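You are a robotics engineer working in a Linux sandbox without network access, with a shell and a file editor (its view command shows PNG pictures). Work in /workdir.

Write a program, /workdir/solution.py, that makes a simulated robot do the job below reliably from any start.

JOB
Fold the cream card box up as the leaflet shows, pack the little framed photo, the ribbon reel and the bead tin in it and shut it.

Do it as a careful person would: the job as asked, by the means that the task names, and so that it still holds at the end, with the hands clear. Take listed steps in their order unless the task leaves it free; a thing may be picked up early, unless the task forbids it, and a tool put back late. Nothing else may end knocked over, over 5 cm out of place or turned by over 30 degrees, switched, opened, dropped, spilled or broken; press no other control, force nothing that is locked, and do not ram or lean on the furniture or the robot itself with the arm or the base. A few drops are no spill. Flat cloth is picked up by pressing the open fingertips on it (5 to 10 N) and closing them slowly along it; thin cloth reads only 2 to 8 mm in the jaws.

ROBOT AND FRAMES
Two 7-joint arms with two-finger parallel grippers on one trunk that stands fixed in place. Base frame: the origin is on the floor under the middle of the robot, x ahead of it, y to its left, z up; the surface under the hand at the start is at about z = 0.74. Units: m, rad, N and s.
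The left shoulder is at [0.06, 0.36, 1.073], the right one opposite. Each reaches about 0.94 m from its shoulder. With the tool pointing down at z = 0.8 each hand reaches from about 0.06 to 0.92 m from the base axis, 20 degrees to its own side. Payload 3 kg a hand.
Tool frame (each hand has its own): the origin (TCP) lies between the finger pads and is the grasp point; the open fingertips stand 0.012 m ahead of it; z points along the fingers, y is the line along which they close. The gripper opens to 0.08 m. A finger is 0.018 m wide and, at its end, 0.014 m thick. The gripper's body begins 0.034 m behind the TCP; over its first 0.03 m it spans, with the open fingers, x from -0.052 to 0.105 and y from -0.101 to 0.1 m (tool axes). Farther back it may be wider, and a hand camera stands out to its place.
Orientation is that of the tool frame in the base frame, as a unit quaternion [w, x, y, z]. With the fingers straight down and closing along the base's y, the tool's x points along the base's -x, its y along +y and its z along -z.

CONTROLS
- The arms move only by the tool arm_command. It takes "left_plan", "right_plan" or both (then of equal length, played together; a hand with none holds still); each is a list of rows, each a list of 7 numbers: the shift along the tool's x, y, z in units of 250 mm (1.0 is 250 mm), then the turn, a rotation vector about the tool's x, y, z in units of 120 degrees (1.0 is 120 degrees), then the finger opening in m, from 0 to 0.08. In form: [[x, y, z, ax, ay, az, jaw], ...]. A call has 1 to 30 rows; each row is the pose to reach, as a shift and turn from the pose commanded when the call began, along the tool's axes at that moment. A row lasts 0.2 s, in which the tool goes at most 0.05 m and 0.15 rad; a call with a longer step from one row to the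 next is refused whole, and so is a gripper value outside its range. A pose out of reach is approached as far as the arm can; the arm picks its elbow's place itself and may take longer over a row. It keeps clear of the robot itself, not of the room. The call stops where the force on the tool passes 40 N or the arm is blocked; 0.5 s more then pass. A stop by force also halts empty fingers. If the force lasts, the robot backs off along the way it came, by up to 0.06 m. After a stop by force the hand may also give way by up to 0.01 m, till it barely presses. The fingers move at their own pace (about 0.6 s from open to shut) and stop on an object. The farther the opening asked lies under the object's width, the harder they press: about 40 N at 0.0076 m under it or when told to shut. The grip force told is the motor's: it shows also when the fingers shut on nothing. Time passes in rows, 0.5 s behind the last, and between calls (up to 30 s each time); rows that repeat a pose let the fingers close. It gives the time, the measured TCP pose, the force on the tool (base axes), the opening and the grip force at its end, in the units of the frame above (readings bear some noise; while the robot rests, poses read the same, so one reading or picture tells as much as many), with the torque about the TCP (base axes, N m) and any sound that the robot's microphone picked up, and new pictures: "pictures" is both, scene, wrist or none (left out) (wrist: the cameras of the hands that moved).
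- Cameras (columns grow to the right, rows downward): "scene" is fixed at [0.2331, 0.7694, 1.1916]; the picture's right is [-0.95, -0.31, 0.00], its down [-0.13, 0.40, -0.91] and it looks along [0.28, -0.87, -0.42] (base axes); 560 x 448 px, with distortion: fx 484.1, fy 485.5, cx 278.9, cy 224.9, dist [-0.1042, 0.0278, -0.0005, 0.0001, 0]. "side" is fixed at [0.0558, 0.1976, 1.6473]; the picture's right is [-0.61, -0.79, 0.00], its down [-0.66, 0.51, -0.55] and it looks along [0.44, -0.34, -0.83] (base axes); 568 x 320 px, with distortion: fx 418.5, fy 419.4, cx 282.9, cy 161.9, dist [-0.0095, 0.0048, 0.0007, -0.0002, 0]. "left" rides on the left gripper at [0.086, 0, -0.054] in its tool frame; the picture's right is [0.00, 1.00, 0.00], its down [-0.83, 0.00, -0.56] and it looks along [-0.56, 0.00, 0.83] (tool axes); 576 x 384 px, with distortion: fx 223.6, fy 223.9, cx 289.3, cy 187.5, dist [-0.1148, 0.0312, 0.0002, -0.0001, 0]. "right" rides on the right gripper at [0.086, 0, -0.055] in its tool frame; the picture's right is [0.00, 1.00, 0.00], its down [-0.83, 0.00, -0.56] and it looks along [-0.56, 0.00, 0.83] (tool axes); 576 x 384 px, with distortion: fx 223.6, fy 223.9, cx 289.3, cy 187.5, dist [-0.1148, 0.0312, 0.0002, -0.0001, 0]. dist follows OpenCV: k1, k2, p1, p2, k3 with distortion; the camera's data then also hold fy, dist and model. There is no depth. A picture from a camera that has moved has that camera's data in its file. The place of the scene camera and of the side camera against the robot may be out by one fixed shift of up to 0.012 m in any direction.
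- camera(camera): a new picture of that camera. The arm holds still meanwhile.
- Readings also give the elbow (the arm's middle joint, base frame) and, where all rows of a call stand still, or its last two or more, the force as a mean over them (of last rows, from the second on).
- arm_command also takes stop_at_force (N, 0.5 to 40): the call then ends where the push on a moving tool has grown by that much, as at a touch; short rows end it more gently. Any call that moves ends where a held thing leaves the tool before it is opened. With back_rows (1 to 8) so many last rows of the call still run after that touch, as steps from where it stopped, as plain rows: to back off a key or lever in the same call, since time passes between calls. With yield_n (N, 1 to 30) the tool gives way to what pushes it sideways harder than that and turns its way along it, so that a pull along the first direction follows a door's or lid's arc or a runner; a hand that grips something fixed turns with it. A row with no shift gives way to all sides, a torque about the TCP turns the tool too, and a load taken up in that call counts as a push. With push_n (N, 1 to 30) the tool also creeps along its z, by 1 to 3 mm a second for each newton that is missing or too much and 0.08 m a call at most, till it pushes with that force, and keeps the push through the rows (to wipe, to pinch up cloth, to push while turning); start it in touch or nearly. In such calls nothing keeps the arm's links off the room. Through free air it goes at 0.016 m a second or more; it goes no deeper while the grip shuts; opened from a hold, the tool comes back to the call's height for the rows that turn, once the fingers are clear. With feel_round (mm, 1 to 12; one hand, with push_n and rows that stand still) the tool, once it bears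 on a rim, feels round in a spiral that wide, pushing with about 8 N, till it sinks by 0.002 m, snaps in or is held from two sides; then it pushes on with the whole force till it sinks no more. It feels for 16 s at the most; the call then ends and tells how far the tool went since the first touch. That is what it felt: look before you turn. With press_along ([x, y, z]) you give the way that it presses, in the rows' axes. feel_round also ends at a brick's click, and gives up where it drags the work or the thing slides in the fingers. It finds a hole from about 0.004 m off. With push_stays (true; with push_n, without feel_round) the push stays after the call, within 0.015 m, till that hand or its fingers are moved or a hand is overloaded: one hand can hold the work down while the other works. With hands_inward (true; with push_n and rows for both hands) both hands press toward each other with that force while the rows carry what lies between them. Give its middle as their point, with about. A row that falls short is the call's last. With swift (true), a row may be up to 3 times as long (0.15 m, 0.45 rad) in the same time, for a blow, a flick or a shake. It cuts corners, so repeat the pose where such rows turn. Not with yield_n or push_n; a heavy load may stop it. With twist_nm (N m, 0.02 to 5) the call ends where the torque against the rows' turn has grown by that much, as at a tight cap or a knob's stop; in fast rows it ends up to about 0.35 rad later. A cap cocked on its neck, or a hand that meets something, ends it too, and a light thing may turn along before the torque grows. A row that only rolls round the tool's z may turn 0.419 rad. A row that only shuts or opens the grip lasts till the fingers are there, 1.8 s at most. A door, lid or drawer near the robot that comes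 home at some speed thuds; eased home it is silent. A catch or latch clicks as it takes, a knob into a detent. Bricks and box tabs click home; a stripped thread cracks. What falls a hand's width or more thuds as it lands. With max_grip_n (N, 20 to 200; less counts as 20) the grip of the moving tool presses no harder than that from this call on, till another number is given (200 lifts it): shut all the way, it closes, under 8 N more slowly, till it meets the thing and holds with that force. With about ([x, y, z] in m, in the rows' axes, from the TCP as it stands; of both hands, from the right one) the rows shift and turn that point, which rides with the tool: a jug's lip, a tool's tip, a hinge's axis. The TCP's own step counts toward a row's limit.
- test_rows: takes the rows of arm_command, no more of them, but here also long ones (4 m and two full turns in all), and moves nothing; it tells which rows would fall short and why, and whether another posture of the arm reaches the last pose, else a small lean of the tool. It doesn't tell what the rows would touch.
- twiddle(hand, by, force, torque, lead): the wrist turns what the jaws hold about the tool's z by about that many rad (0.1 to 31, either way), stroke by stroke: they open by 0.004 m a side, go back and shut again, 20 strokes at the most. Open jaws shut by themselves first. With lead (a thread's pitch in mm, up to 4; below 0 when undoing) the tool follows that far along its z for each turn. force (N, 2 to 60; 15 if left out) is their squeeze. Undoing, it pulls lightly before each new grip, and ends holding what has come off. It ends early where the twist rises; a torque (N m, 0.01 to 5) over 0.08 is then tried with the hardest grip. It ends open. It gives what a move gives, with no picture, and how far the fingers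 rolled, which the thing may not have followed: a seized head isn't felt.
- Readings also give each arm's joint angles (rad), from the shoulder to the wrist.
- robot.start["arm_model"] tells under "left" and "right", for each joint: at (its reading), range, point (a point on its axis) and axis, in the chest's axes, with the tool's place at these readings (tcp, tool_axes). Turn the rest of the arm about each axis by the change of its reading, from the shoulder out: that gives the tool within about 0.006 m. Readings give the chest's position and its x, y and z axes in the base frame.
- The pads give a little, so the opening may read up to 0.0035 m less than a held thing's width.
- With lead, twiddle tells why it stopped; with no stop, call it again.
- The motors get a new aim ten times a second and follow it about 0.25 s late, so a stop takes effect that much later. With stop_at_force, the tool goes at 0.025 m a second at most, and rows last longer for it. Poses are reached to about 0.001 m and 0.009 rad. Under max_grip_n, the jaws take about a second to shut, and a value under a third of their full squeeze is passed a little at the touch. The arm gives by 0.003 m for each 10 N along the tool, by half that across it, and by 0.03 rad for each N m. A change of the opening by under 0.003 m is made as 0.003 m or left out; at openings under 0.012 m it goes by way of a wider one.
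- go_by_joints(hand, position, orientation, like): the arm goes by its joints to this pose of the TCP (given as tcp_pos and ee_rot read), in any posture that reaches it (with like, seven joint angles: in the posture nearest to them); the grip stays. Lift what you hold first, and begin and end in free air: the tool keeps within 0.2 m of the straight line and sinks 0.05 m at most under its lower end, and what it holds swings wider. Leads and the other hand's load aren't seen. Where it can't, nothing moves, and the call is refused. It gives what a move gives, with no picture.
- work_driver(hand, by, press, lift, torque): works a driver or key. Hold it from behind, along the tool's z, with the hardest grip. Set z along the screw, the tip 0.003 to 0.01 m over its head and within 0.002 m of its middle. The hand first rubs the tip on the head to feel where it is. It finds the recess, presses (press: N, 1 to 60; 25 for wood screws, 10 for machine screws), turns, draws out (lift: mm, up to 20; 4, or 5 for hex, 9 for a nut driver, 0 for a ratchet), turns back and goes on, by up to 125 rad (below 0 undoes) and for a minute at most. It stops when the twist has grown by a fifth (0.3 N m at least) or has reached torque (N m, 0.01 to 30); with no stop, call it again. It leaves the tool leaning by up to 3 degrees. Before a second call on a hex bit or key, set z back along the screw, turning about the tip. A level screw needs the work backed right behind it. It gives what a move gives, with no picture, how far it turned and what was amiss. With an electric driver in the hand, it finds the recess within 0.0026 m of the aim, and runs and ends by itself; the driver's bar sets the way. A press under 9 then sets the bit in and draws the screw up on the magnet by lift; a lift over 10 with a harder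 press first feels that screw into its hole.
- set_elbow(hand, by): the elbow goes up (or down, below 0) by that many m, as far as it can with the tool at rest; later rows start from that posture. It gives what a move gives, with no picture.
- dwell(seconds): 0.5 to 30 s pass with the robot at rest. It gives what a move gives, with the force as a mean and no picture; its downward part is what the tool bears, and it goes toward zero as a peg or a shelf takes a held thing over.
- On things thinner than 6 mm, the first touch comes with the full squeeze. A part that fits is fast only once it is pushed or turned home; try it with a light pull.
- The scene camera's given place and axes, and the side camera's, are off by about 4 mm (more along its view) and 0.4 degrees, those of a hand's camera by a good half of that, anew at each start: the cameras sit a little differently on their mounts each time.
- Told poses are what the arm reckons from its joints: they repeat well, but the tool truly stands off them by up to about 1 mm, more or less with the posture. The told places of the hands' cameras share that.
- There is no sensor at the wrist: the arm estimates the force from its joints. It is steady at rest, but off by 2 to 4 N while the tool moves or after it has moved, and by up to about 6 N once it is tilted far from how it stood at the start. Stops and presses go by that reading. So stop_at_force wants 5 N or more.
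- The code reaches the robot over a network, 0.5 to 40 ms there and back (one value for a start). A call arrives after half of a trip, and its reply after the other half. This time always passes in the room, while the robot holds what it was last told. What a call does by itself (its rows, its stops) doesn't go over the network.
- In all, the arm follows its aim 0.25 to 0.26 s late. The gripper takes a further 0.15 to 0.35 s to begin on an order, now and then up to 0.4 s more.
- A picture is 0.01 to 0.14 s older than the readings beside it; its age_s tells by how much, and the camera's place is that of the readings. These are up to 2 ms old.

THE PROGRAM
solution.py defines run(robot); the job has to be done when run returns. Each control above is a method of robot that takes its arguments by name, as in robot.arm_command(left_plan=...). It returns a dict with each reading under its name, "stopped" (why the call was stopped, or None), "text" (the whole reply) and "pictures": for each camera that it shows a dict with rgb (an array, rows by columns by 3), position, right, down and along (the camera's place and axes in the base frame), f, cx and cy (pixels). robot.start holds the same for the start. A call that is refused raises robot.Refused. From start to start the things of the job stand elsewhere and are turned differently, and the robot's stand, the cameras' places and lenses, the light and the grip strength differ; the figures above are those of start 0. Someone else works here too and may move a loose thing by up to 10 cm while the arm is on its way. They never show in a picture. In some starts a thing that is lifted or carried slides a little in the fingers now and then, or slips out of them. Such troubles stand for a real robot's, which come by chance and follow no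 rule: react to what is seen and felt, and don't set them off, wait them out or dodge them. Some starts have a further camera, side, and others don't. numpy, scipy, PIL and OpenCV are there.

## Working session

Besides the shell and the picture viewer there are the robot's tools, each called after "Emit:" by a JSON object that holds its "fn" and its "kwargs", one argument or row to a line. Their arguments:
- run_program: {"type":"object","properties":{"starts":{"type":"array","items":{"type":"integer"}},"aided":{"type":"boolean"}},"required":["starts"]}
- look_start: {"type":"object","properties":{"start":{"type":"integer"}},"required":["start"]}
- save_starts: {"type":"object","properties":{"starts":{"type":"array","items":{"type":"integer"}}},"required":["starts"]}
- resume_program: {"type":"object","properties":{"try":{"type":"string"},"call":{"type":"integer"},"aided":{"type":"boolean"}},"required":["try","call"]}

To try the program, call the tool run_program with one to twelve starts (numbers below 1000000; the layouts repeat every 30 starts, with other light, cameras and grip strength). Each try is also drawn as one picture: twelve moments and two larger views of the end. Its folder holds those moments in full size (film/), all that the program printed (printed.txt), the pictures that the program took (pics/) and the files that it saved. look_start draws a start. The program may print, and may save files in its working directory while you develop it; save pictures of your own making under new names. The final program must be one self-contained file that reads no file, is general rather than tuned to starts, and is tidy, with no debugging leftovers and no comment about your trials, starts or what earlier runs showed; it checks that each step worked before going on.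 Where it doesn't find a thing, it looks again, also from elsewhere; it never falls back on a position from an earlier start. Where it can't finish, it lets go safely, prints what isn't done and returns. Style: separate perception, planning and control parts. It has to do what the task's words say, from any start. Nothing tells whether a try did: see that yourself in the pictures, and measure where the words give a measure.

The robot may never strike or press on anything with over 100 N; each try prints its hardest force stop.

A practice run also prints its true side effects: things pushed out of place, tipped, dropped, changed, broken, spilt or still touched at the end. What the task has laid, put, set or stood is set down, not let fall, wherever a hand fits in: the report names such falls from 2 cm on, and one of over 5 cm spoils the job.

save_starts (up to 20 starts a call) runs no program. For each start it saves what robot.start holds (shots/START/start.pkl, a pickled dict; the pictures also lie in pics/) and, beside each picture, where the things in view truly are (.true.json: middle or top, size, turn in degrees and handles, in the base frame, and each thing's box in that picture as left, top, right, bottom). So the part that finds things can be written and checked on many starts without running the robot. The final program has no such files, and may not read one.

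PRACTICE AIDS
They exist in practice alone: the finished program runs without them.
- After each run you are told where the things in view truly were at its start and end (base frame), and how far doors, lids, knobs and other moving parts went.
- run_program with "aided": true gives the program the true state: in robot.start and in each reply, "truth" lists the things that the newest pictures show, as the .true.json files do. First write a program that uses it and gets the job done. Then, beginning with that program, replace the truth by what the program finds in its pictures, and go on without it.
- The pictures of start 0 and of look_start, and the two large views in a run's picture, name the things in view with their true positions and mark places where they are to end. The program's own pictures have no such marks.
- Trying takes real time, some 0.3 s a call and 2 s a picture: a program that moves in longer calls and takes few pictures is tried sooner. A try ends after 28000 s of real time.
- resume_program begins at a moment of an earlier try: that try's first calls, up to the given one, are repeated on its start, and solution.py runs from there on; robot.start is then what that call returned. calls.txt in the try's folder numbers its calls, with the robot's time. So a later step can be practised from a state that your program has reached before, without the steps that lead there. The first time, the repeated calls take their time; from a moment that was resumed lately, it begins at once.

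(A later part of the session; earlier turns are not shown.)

```bash
cd /workdir; cat dev/p/c_plan.py dev/p/d_ctrl.py
```

```text
# ======================================================================================
# Planning
# ======================================================================================

Pose = namedtuple('Pose', 'position axes jaw')
TIP, FINGER, HALF_FINGER = 12.0, 13.0, 8.7       # tips ahead of the tool point; a finger's thickness; half its width
OPEN = 80.0
SHOULDER = {'left': vec(60, 360, 1073), 'right': vec(60, -360, 1073)}
WRIST_RANGE = (325, 745)          # level distances from the shoulder at which the wrist moves freely


def tool(camera_side, lean=0.0):
    """Tool axes with the fingers down and the camera to this side; lean tips the wrist toward the camera."""
    return rot(np.cross(Z, camera_side), lean) @ np.array([camera_side, np.cross(camera_side, Z), -Z]).T


def touching(place, axes, jaw, point=(0, 0, TIP)):
    """The pose that puts a point of the tool at a place."""
    return Pose(place - axes @ vec(*point), axes, jaw)


def shifted(pose, shift, jaw=None):
    return Pose(pose.position + shift, pose.axes, pose.jaw if jaw is None else jaw)


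def within_reach(hand, pose):
    """The pose, moved as far as needed to keep the wrist at an easy distance from the shoulder."""
    out = (pose.position - 227 * pose.axes[:, 2] - SHOULDER[hand]) * (1, 1, 0)
    span = np.linalg.norm(out)
    return shifted(pose, out * (np.clip(span, WRIST_RANGE[0] + 15, WRIST_RANGE[1]) / span - 1))


def pushing(hand, pose, force):
    """The aim beyond a pose in contact at which the arm's give makes it push with this force."""
    out = (pose.position - SHOULDER[hand]) * (1, 1, 0)
    out /= np.linalg.norm(out)
    return shifted(pose, 0.47 * force + 0.06 * force[2] * Z + 0.154 * (out * force[2] + Z * (out @ force)))


class Stance:
    """The box as the robot stands to it: which hand has which end, and which side is the near one."""

    def __init__(self, box):
        self.box, self.ex, self.ey = box, box.axes[:, 0], box.axes[:, 1]
        self.near = 1 if self.ex[0] < 0 else -1
        self.front, self.back = HANDS[::self.near]
        self.homeward = self.near * self.ex

    def outward(self, hand):
        return -self.ey if hand == self.front else self.ey

    def height(self):
        return max(slab[:, 2].max() for slab in self.box.placed(SLABS)) - TABLE_Z

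    def watching(self, hand, y=None):
        """Above the hand's own end of the box, with the camera on the whole of it."""
        y = y or (-170 if hand == self.front else 200)
        return within_reach(hand, Pose(self.box.at(0, y, max(200, self.height() + 65)), tool(self.outward(hand), -12), OPEN))

    def aside(self, hand):
        return within_reach(hand, Pose(self.box.at(0, -320 if hand == self.front else 380, 225), tool(self.outward(hand)), OPEN))

    def across(self, tilt):
        """Tool axes with the jaws along the box; tilt tips the wrist toward the lid end."""
        axes = rot(self.ex, -tilt) @ tool(self.homeward)
        return axes, np.sign(tool(self.homeward)[:, 1] @ -self.ey)

    def poking(self, hand, y, z, lean, force=0.0):
        """Shut fingertips, leaning outward, with their inner edge at y, z on the box's middle line."""
        axes = tool(self.outward(hand), lean)
        return pushing(hand, touching(self.box.at(0, y, z), axes, 0, (-HALF_FINGER, 0, TIP)), -force * self.outward(hand))

    def handle(self, jaw, above=0.0):
        """The hand and its pose for gripping the box: by the front roll once that is there, else by the near side."""
        if self.box.angles['front wall'] < 80:
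            return self.front, Pose(self.box.at(self.near * SIDE_X, 20, 36 + above), tool(-self.ey), jaw)
        tilt = self.box.angles['back wall'] * self.box.tipped
        y, z = vec(END_Y, CARD / 2) + 149.8 * heading(180 - tilt) + (39.5 + above) * heading(90 - tilt)
        return self.back if self.box.tipped else self.front, Pose(self.box.at(0, y, z), self.across(tilt)[0], jaw)


class Blade:
    """The outer face of a finger in the upright plane across a crease: u runs outward from it and z up."""

    def __init__(self, hand, box, crease, outward, length, camera_side, lean=0.0):
        self.hand, self.length, self.lean = hand, length, lean
        self.origin, self.outward = box.at(*crease, 0), box.axes @ outward
        self.axes = tool(camera_side, lean)
        self.felt = vec(0, 0)             # where the crease proved to be, by touch

    def point(self, jaw):
        return vec(7.5 * np.sign(self.lean), -np.sign(self.axes[:, 1] @ self.outward) * (FINGER + jaw / 2), TIP)

    def at(self, u, z, jaw=0.0, force=(0, 0)):
        place = self.origin + self.outward * (u + self.felt[0]) + Z * (z + self.felt[1])
        return pushing(self.hand, touching(place, self.axes, jaw, self.point(jaw)), self.outward * force[0] + Z * force[1])

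    def read(self, pose):
        offset = pose.position + pose.axes @ self.point(0) - self.origin
        return vec(offset @ self.outward, offset[2]) - self.felt

    def on_edge(self, angle, force, height):
        """Pressing on the panel's cut edge, toward the crease, with the tip this high at the start."""
        u, z = vec(0, height + 0.8) + (self.length - 0.5) * heading(angle) + 0.8 * heading(angle - 90)
        return self.at(u - 0.5, z, force=-force * heading(angle))

    def on_face(self, angle, force=0.0, beyond=0.0, spread=False):
        """Pushing on the panel's outer face; spread keeps the other finger behind the crease."""
        reach = self.length + beyond + np.interp(angle, (105, 140), (-13.5, -4.5))
        u, z = vec(0.07 * max(0, 105 - angle), CARD / 2) + reach * heading(angle) + CARD / 2 * heading(angle - 90)
        return self.at(u, z, max(0, 2 * (20 - u)) * spread, force * heading(angle + 90))

    def on_roll(self, wall, roll, along, jaw=0.0, drop=0.0):
        """On the inner wall, so far along it, with the front wall and the two creases at its top folded so far."""
        u, z = roll_point(wall, roll, along) + drop * vec(0.27, -1)
        return self.at(u, max(3, z), jaw)


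def roll_point(wall, roll, along):
    return (vec(0, CARD / 2) + WALL_HEIGHT * heading(wall) + ROLL_WIDTH * heading(wall + roll / 2)
            + along * heading(wall + roll) + CARD / 2 * heading(wall + roll - 90))


def roll_paths(blade):
    """Raises the front wall and rolls the inner wall over it; the outer finger ends up backing the wall."""
    raising = [blade.at(104, 12), blade.at(102, 4)] + [
        blade.on_roll(wall, roll, 46, drop=27) for wall, roll in
        ((0, 37), (4, 45), (8, 52), (14, 57), (20, 62), (28, 65), (35, 68))]
    rolling = [blade.on_roll(*way) for way in (
        (42, 68, 18), (50, 68, 19), (58, 67, 20), (65, 66, 21, 20), (72, 65, 23, 30), (80, 64, 25, 40),
        (85, 63, 28, 50), (90, 62, 31, 60), (90, 66, 35, 60), (90, 70, 39, 60), (90, 80, 42, 60), (90, 90, 44, 60))]
    tucking = []
    for stop in (105, 115, 125, 135, 145, 153, 160):
        for roll in (stop - 6, stop - 3, stop, stop):
            u, z = roll_point(89, roll, np.interp(roll, (90, 150), (31, 38.5)))
            tucking.append(blade.at(u - FINGER, z, 60 if roll < 116 else 4.5 - u))
    return raising, rolling, tucking


def pinch_path(stance, blade):
    """Squeezes the inner wall upright with a rock of the wrist, so that its tabs come over their slots."""
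    way = []
    for width, z, rock, jaw in ((27, 9, 0, 27), (27, 7, 0, 27), (23, 7, 1, 23), (19, 7, 3, 19), (15, 7, 6, 15),
                                (12, 7, 9, 0), (11, 7, 12, 0), (10, 7, 6, 0), (10, 7, 0, 0)):
        axes, front = stance.across(-rock)
        place = blade.origin + blade.outward * (CARD / 2 + blade.felt[0]) + Z * (z + blade.felt[1])
        way += [touching(place, axes, jaw, (0, front * width / 2, TIP))] * 5
    return way


def ear_pose(stance, side, end, angle, gap=0.0):
    """The narrow side of the fingertips on an ear that is folded by this angle."""
    along, inward = end * Y, -side * X
    cos, sin = heading(angle)
    place = vec(side * 87.5, end * EAR_Y, np.interp(angle, (0, 40, 90, 120, 158), (8, 9, 15, 11, 7)))
    place += 38 * (along * cos + inward * sin) + (CARD / 2 + gap) * (along * sin - inward * cos)
    cos, sin = heading(np.clip(angle, 5, 140))
    axes = tool(stance.box.axes @ (along * sin - inward * cos), np.interp(angle, (90, 140), (10, 4)))
    return touching(stance.box.at(*place), axes, 0, (-HALF_FINGER, 0, TIP))


def tipping_pose(stance, angle, force=0.0, gap=0.0):
    """Fingertips on the front wall of the tray tipped by this angle, pushing toward the back crease."""
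    y, z = (154.6 + gap) * heading(180 - angle) + 28.5 * heading(90 - angle)
    pose = stance.poking(stance.front, END_Y + y, CARD / 2 + z, 0)
    return pushing(stance.front, pose, -force * (stance.ey * y + Z * z) / np.hypot(y, z))


def lid_point(wall, lid, along, gap=0.0):
    return (vec(END_Y, CARD / 2) + WALL_HEIGHT * heading(wall) + along * heading(wall + lid)
            + (CARD / 2 + gap) * heading(wall + lid - 90))


def lid_pose(stance, wall, lid, along, jaw=0.0, gap=0.0):
    """The leading finger on the outside of the lid, the wrist leaning back."""
    axes, front = stance.across(50)
    corner = jaw / 2 + np.interp(130 - wall - lid, (-3, 3), (0, FINGER))
    return touching(stance.box.at(0, *lid_point(wall, lid, along, gap)), axes, jaw, (0, front * corner, TIP))


def spanning_pose(stance, ajar, gap=0.0):
    """Open jaws over the back corner: one finger backs the wall, the other holds the lid this far ajar."""
    axes, front = stance.across(ajar + np.degrees(np.arcsin(0.155 * np.cos(np.radians(ajar)))))
    return touching(stance.box.at(0, END_Y + 2 + gap, 36), axes, OPEN, (0, -front * OPEN / 2, TIP))


def flap_pose(stance, ajar, flap, force=0.0, gap=0.0):
    """Fingertips on the flap of the lid that stands this far ajar."""
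    angle = 180 - ajar + flap
    y, z = lid_point(90, 90 - ajar, LID_LENGTH, -CARD / 2) + 22 * heading(angle) + (CARD / 2 + gap) * heading(angle - 90)
    return stance.poking(stance.front, y, z, 25, force)


FOLDING_ROOM = (rectangle(-168, 168, -138, 260), rectangle(-88, 88, -212, 342))
# For folding each kind of panel: how far out and along the box the wrist stands, and how far out the hand reaches
REACH = {'side': (150, -50, 238), 'back ear': (156, 111, 222), 'front ear': (156, -111, 222), 'wing': (140, 270, 225),
         'front wall': (38, -195, 130), 'back wall': (0, -90, 100), 'flap': (38, 320, 130)}


def shortfall(table, poses, hinges):
    """For each pose of the box, by how much the room before the leaflet and the reach fall short for these folds."""
    stance, lack = Stance(Box(poses[0])), np.zeros(len(poses))
    places, ex, ey = poses[:, :2], heading(poses[:, 2]).T, heading(poses[:, 2] + 90).T
    for hinge in hinges:
        name, side = hinge if isinstance(hinge, tuple) else (hinge, stance.near)
        wrist, y, hand = REACH[name]
        room = np.min([table.value(table.room, places + ex * side * hand + ey * (y + d)) for d in range(-60, 41, 20)], 0)
        span = np.linalg.norm(places + ex * side * wrist + ey * y - SHOULDER[stance.front if y < 0 else stance.back][:2], axis=1)
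        lack = np.max([lack, 13 - room, WRIST_RANGE[0] - span, span - WRIST_RANGE[1]], 0)
    return lack


def slide_path(start, goal):
    """Poses of the box from start to goal: first round and toward the robot, then along the table's edge."""
    middle = (0, 64)
    goal = vec(*goal[:2], start[2] + wrap(goal[2] - start[2]))
    a, b = (vec(*on_table(middle, pose)[:2], pose[2]) for pose in (start, goal))
    bend = vec(b[0], a[1], b[2]) if b[0] < a[0] else vec(a[0], b[1], a[2])
    way = [p + (q - p) * t for p, q in ((a, bend), (bend, b)) for t in np.linspace(0.125, 1, 8)]
    return [vec(*on_table(-vec(*middle), w)[:2], w[2]) for w in way]


def swept(table, box, goal):
    """The cells that the box passes over on its way to goal."""
    return table.draw([slab for pose in [box.pose] + slide_path(box.pose, goal)[1::2] for slab in box.but(pose).placed(SLABS)])


def room_needed(table, box, goal):
    """The cells that the box passes over on its way to goal and that the fingers need here and there."""
    outlines = [on_table(outline, goal) for outline in FOLDING_ROOM]
    outlines.append(on_table(rectangle(100, 168, -65, 65) * (Stance(box).near, 1), box.pose))
    return swept(table, box, goal) | table.draw(outlines)


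def in_the_way(table, room, places):
    return [thing for thing, pose in places.items() if (room & table.draw([on_table(footprint(thing, 4), pose)])).any()]


def work_place(table, box, places, folds):
    """Where the box should lie for the first of these folds, so that all of them take few slides."""
    near, columns, slide = Stance(box).near, np.arange(80, 231, 10), 2.0
    poses = np.array([box.pose] + [(table.edge + x, near * y, 90 + 90 * near) for y in range(-20, 201, 20) for x in columns])
    x, y = poses[:, 0] - table.edge, near * poses[:, 1]
    unease = (np.maximum(0, 130 - x) / 500 + abs(y - 60) / 2000 + np.maximum(0, abs(wrap(poses[:, 2], 180)) - 5) / 4
              + np.max([0 * x, 72 - x, -30 - y, y - 210], 0))
    costs = np.zeros(len(poses))
    for hinges in folds[::-1]:
        costs = shortfall(table, poses, hinges) / 2 + unease + np.minimum(costs, costs.min() + slide)

    def full_cost(k):
        room = room_needed(table, box, poses[k])
        overlap = (room & table.taken & ~table.tall).sum() + (swept(table, box, poses[k]) & table.tall).sum()
        return costs[k] + slide * (k > 0) + overlap / 4 + 0.8 * len(in_the_way(table, room, places))

    if costs[0] < costs.min() + 0.5 and full_cost(0) < costs.min() + slide:
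        return box.pose
    rows = costs[1:].reshape(-1, len(columns))
    best = min([0, *(1 + np.arange(len(rows)) * len(columns) + rows.argmin(1))], key=full_cost)
    return poses[best] if best else box.pose


def nearer_hand(place):
    return 'left' if place[1] > 0 else 'right'


def grasp_choices(table, thing, pose, others):
    """(room to spare, ease for the wrist, bearing of the camera against the thing) for each way to grip it."""
    low = table.distance(table.taken | table.draw([on_table(footprint(t), p) for t, p in others.items()]))
    fingers = [(s * (thing.width / 2 + d), y) for s in (1, -1) for d in (5, 16, 28) for y in (-9, 9)]
    hand = [(x, y) for x in (-100, -50, 0, 50, 100) for y in (-31, 31)] + [(0, -52), (-20, 105), (20, 105)]
    easiest = 115 if nearer_hand(pose) == 'left' else -115
    choices = []
    for turn in range(0, 360, 30 if thing is REEL else 180):
        frame = pose + (0, 0, turn)
        room = min(table.value(low, on_table(fingers, frame)).min(), table.value(table.room, on_table(hand, frame)).min())
        ease = 1 - abs(wrap(frame[2] + 90 - easiest)) / 125
        if ease > 0:
            choices.append((room, ease, turn + 90))
    return choices


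def grasp_turn(table, thing, pose, others):
    return max(grasp_choices(table, thing, pose, others), key=lambda c: min(c[0], 10) + c[1])[2]


def spare_place(table, room, thing, pose, others):
    """The nearest place for a thing that is out of the way and where it can be gripped."""
    blocked = room | ~table.top | table.draw([on_table(footprint(t), p) for t, p in others.items()], 25)
    free = table.distance(blocked)
    spots = table.points[::2, ::2][free[::2, ::2] > thing.width / 2 + 12]
    spots = spots[(spots[:, 0] > table.edge + 60) & (np.linalg.norm(spots - SHOULDER[nearer_hand(pose)][:2], axis=1) < 790)]
    for spot in spots[np.argsort(np.linalg.norm(spots - pose[:2], axis=1))][:400]:
        place = vec(*spot, pose[2])
        if table.value(free, on_table(footprint(thing), place)).min() > 12 and \
                max(grasp_choices(table, thing, place, others))[0] > 10:
            return place
    raise Trouble(f'there is no free place for the {thing.name}')


# ======================================================================================
# Control
# ======================================================================================

ELBOW_SWING = {'left': 30, 'right': 38}
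EASY_JOINTS = vec(-0.9, 0.7, 1.3, 2.3, -1.0, 0.9, -0.7)


class Arm:
    """Kinematics of one arm (joints in rad), and balls that fill its links."""

    def __init__(self, model, chest, chest_axes):
        axes, chest = np.array(chest_axes).T, np.array(chest) * 1000
        self.rest, self.limits = np.array(model['at']), np.array(model['range'])
        self.points = np.array(model['point']) @ axes.T * 1000 + chest
        self.hinges = np.array(model['axis']) @ axes.T
        self.hinges /= np.linalg.norm(self.hinges, axis=1, keepdims=True)
        self.tcp, self.tool = axes @ model['tcp'] * 1000 + chest, axes @ np.array(model['tool_axes']).T
        shoulder, upper, elbow, wrist = self.points[[0, 2, 3, 5]]
        forward = self.hinges[4] * np.sign(self.hinges[4] @ (wrist - elbow))
        balls = [(2, upper, 65), (3, elbow, 70), (2, (shoulder + upper) / 2, 65), (5, wrist, 52),
                 (5, (wrist + self.tcp - self.tool[:, 2] * 227) / 2, 47)]
        balls += [(4, wrist + self.hinges[5] * side - forward * back, radius) for side, back, radius in (
            (82, 0, 50), (85, 60, 40), (80, 110, 35), (50, 160, 40), (0, 220, 60), (0, 280, 60))]
        balls += [(5, self.tcp - self.tool[:, 2] * back, 46) for back in (245, 207, 170)]
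        hand = [(0, 0, -130, 45), (60, 0, -130, 28), (88, 0, -55, 22), (-35, 0, -66, 19)]
        hand += [(0, y, z, 32) for y in (-72, -36, 0, 36, 72) for z in (-62, -90)]
        balls += [(6, self.tcp + self.tool @ ball[:3], ball[3]) for ball in hand]
        self.links, self.middles, self.radii = (np.array(column) for column in zip(*balls))

    def frames(self, joints):
        turns, shifts = [np.eye(3)], [np.zeros(3)]
        for turn, point in zip(Rotation.from_rotvec(self.hinges * (joints - self.rest)[:, None]).as_matrix(), self.points):
            shifts.append(shifts[-1] + turns[-1] @ (point - turn @ point))
            turns.append(turns[-1] @ turn)
        return np.array(turns[1:]), np.array(shifts[1:])

    def balls(self, joints):
        turns, shifts = self.frames(joints)
        return np.einsum('nij,nj->ni', turns[self.links], self.middles) + shifts[self.links]

    def linearised(self, joints):
        """The tool's place and axes, its Jacobian (m, rad), and the places of the joints."""
        turns, shifts = self.frames(joints)
        tcp, hinges = turns[6] @ self.tcp + shifts[6], np.einsum('nij,nj->ni', turns, self.hinges)
        points = np.einsum('nij,nj->ni', turns, self.points) + shifts
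        return tcp, turns[6] @ self.tool, np.r_[np.cross(hinges, tcp - points).T / 1000, hinges.T], points

    def follow(self, joints, pose):
        """The joints after a short step to a pose by the least motion."""
        for _ in range(3):
            tcp, axes, jacobian, _ = self.linearised(joints)
            miss = np.r_[(pose.position - tcp) / 1000, Rotation.from_matrix(pose.axes @ axes.T).as_rotvec()]
            joints = joints + jacobian.T @ np.linalg.solve(jacobian @ jacobian.T + 1e-5 * np.eye(6), miss)
        return joints

    def ease(self, joints):
        """1 or more in an easy posture, 0 at a joint's end or where the arm loses a way to move."""
        spare = min((joints - self.limits[:, 0]).min(), (self.limits[:, 1] - joints).min())
        return min(spare / 0.25, np.linalg.svd(self.linearised(joints)[2], compute_uv=False)[-1] / 0.1)

    def swing(self, joints):
        """How far the elbow is swung outward from straight up, about the line from shoulder to wrist."""
        shoulder, elbow, wrist = self.linearised(joints)[3][[0, 3, 5]]
        line = (wrist - shoulder) / np.linalg.norm(wrist - shoulder)
        up = Z - line * line[2]
        out = np.cross(up, line) * np.sign(shoulder[1])
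        return np.degrees(np.arctan2((elbow - shoulder) @ out, (elbow - shoulder) @ up))

    def swung(self, joints, pose, swing):
        for _ in range(60):
            miss = swing - self.swing(joints)
            if abs(miss) < 0.5:
                break
            idle = np.linalg.svd(self.linearised(joints)[2])[2][-1]
            rate = (self.swing(joints + idle * 1e-3) - self.swing(joints)) / 1e-3
            joints = self.follow(joints + idle * np.clip(miss / rate, -0.15, 0.15), pose)
        return joints


def turn_between(a, b):
    return Rotation.from_matrix(a.T @ b).as_rotvec()


def attitude(hand, axes):
    """Tool axes as a lean and a bearing of the camera; the bearing never passes the wrist's dead zone."""
    pivot = np.cross(-Z, axes[:, 2])
    lean = pivot / (np.linalg.norm(pivot) + 1e-12) * np.arctan2(np.linalg.norm(pivot), -axes[2, 2])
    x, y, _ = Rotation.from_rotvec(-lean).apply(axes[:, 0])
    side = 1 if hand == 'left' else -1
    return np.r_[np.degrees(lean), side * (wrap(side * np.degrees(np.arctan2(y, x)) - 99) + 99)]


def in_steps(hand, start, way, step, turn):
    rows = []
    for goal in way:
        a, b = attitude(hand, start.axes), attitude(hand, goal.axes)
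        angle = 0.6 * np.linalg.norm((b - a)[:3]) + 0.75 * np.linalg.norm(b - a)
        count = int(max(np.linalg.norm(goal.position - start.position) / step, angle / turn) - 1e-6) + 1
        for t in np.arange(1, count + 1) / count:
            *lean, bearing = a + (b - a) * t
            axes = Rotation.from_rotvec(np.radians(lean)).as_matrix() @ tool(vec(*heading(bearing), 0))
            rows.append(Pose(start.position + (goal.position - start.position) * t, axes, goal.jaw))
        start = goal
    return rows


class Hands:
    """Moves the two hands through poses, keeps the arms apart, and takes their cameras' pictures."""

    def __init__(self, robot):
        self.robot, self.state, self.heard = robot, dict(robot.start), ''
        self.arms = {hand: Arm(self.state['arm_model'][hand], self.state['chest position'], self.state['chest axes'])
                     for hand in HANDS}
        self.aim = {hand: self.measured(hand) for hand in HANDS}
        self.cameras = {hand: Camera() for hand in HANDS}

    def call(self, control, **arguments):
        try:
            reply = getattr(self.robot, control)(**arguments)
        except self.robot.Refused as refusal:
            raise Trouble(f'{control} was refused: {refusal}')
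        self.state.update(reply)
        self.heard += ''.join(line for line in reply['text'].splitlines() if line.startswith('heard'))
        return reply

    def measured(self, hand):
        w, x, y, z = self.state[hand + '_ee_rot']
        return Pose(np.array(self.state[hand + '_tcp_pos']) * 1000, Rotation.from_quat((x, y, z, w)).as_matrix(),
                    float(np.clip(self.state[hand + '_width'] * 1000, 0, OPEN)))

    def force(self, hand):
        return np.array(self.state[hand + '_contact_force'])

    def joints(self):
        return {hand: np.array(self.state[hand + '_joint angles']) for hand in HANDS}

    def gap(self, joints):
        left, right = (self.arms[hand].balls(joints[hand]) for hand in HANDS)
        radii = self.arms['left'].radii[:, None] + self.arms['right'].radii
        return (np.linalg.norm(left[:, None] - right, axis=2) - radii).min()

    def foresee(self, rows, joints):
        """The joints of both arms after each row."""
        course = []
        for poses in zip(*rows.values()):
            joints = {**joints, **{hand: self.arms[hand].follow(joints[hand], pose) for hand, pose in zip(rows, poses)}}
            course.append(joints)
        return course

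    def check_apart(self, course):
        if min(map(self.gap, course)) < min(-4.0, self.gap(self.joints()) - 2):
            raise Trouble('the arms would touch each other')

    def plan(self, hand, rows):
        start = self.aim[hand]
        return [[*map(float, (row.position - start.position) @ start.axes / 250),
                 *map(float, np.degrees(turn_between(start.axes, row.axes)) / 120),
                 float(np.clip(row.jaw, 0, OPEN)) / 1000] for row in rows]

    def move_both(self, ways, step=45.0, turn=6.3, trim=False, touch=None):
        """Plays a way of poses for one hand or each; with touch, True if it ended at a push of so many newtons.

        With trim the way ends in free air, and what the hand is then off is allowed for in later moves."""
        rows = {hand: in_steps(hand, self.aim[hand], way, step, turn) for hand, way in ways.items()}
        count = max(map(len, rows.values()))
        rows = {hand: way + way[-1:] * (count - len(way)) for hand, way in rows.items()}
        done = 0
        while done < count:
            end = done + 1
            while end < min(count, done + 30) and all(
                    np.linalg.norm(turn_between(self.aim[hand].axes, rows[hand][end].axes)) < 2 for hand in rows):
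                end += 1
            part = {hand: way[done:end] for hand, way in rows.items()}
            self.check_apart(self.foresee(part, self.joints()))
            reply = self.call('arm_command', pictures='none', **({'stop_at_force': touch} if touch else {}),
                              **{hand + '_plan': self.plan(hand, way) for hand, way in part.items()})
            short = False
            for hand, way in part.items():
                goal, now = way[-1], self.measured(hand)
                miss, twist = now.position - goal.position, turn_between(goal.axes, now.axes)
                if reply['stopped'] or hand + ' hand out of reach' in reply['text']:
                    goal = now._replace(jaw=goal.jaw)
                    short |= np.linalg.norm(miss) > 6 or np.linalg.norm(twist) > 0.08
                elif trim and end == count:
                    share = max(0.4, 1 - 0.7 / (np.linalg.norm(miss) + 1e-6))
                    goal = Pose(goal.position + share * miss, goal.axes @ Rotation.from_rotvec(0.3 * twist).as_matrix(), goal.jaw)
                self.aim[hand] = goal
            if reply['stopped'] and touch:
                return True
            if reply['stopped'] or short:
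                raise Trouble(reply['stopped'] or 'a pose is out of reach')
            done = end
        return False

    def move(self, hand, way, **options):
        return self.move_both({hand: list(way)}, **options)

    def grip(self, hand, jaw):
        """Opens or shuts the jaws where they are, and gives the width they come to."""
        self.move(hand, [self.aim[hand]._replace(jaw=jaw)] * 5)
        return self.measured(hand).jaw

    def wait(self, seconds):
        self.call('dwell', seconds=seconds)

    def posture(self, hand, pose, way):
        """The joints for a pose from which the way that follows is easy and clear of the other arm."""
        arm, usual = self.arms[hand], EASY_JOINTS
        for row in in_steps(hand, Pose(*arm.linearised(usual)[:2], 0), [pose], 120, 25):
            usual = arm.swung(arm.follow(usual, row), row, ELBOW_SWING[hand])
        rows, options = {hand: in_steps(hand, pose, [pose, *way], 45, 12)}, []
        for change in (0, 10, -10, 20, -20, 30, -30):
            joints = arm.swung(usual, pose, ELBOW_SWING[hand] + change)
            course = self.foresee(rows, {**self.joints(), hand: joints})
            score = min(min(1, arm.ease(j[hand]), (self.gap(j) + 2) / 12) for j in course)
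            options.append((score - abs(change) / 300, joints))
            if score == 1:
                break
        return max(options, key=lambda option: option[0])[1]

    def fly(self, hand, goal, way=()):
        """Goes through free air by the joints, into a good posture for the way that follows."""
        joints, now = self.posture(hand, goal, way), self.joints()
        if abs(joints - now[hand]).max() < 0.15:
            return
        self.check_apart([{**now, hand: now[hand] + (joints - now[hand]) * t} for t in np.linspace(0.1, 1, 10)])
        x, y, z, w = Rotation.from_matrix(goal.axes).as_quat().tolist()
        reply = self.call('go_by_joints', hand=hand, position=(goal.position / 1000).tolist(), orientation=[w, x, y, z],
                          like=joints.tolist())
        self.aim[hand] = self.measured(hand)._replace(jaw=self.aim[hand].jaw)
        if reply['stopped']:
            raise Trouble(reply['stopped'])

    def solids(self, hand):
        """The two fingers and the gripper's body, each as the corners of a convex solid."""
        pose = self.measured(hand)
        finger = [(pose.jaw / 2 + y, z) for y, z in ((-2, 14), (15, 14), (-2, -14), (6, -40), (34, -34))]
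        solids = [[(x, s * y, z) for x in (-12, 12) for y, z in finger] for s in (1, -1)]
        solids.append(list(itertools.product((-33, 33), (-110, 110), (-33, -60))))
        return [np.array(solid) @ pose.axes.T + pose.position for solid in solids]

    def view(self, hand):
        other = HANDS[hand == 'left']
        picture = self.call('camera', camera=hand)['pictures'][hand]
        balls = zip(self.arms[other].balls(self.joints()[other]), self.arms[other].radii + 14)
        return View(picture, self.cameras[hand], self.solids(hand) + self.solids(other)[:2], balls)
```

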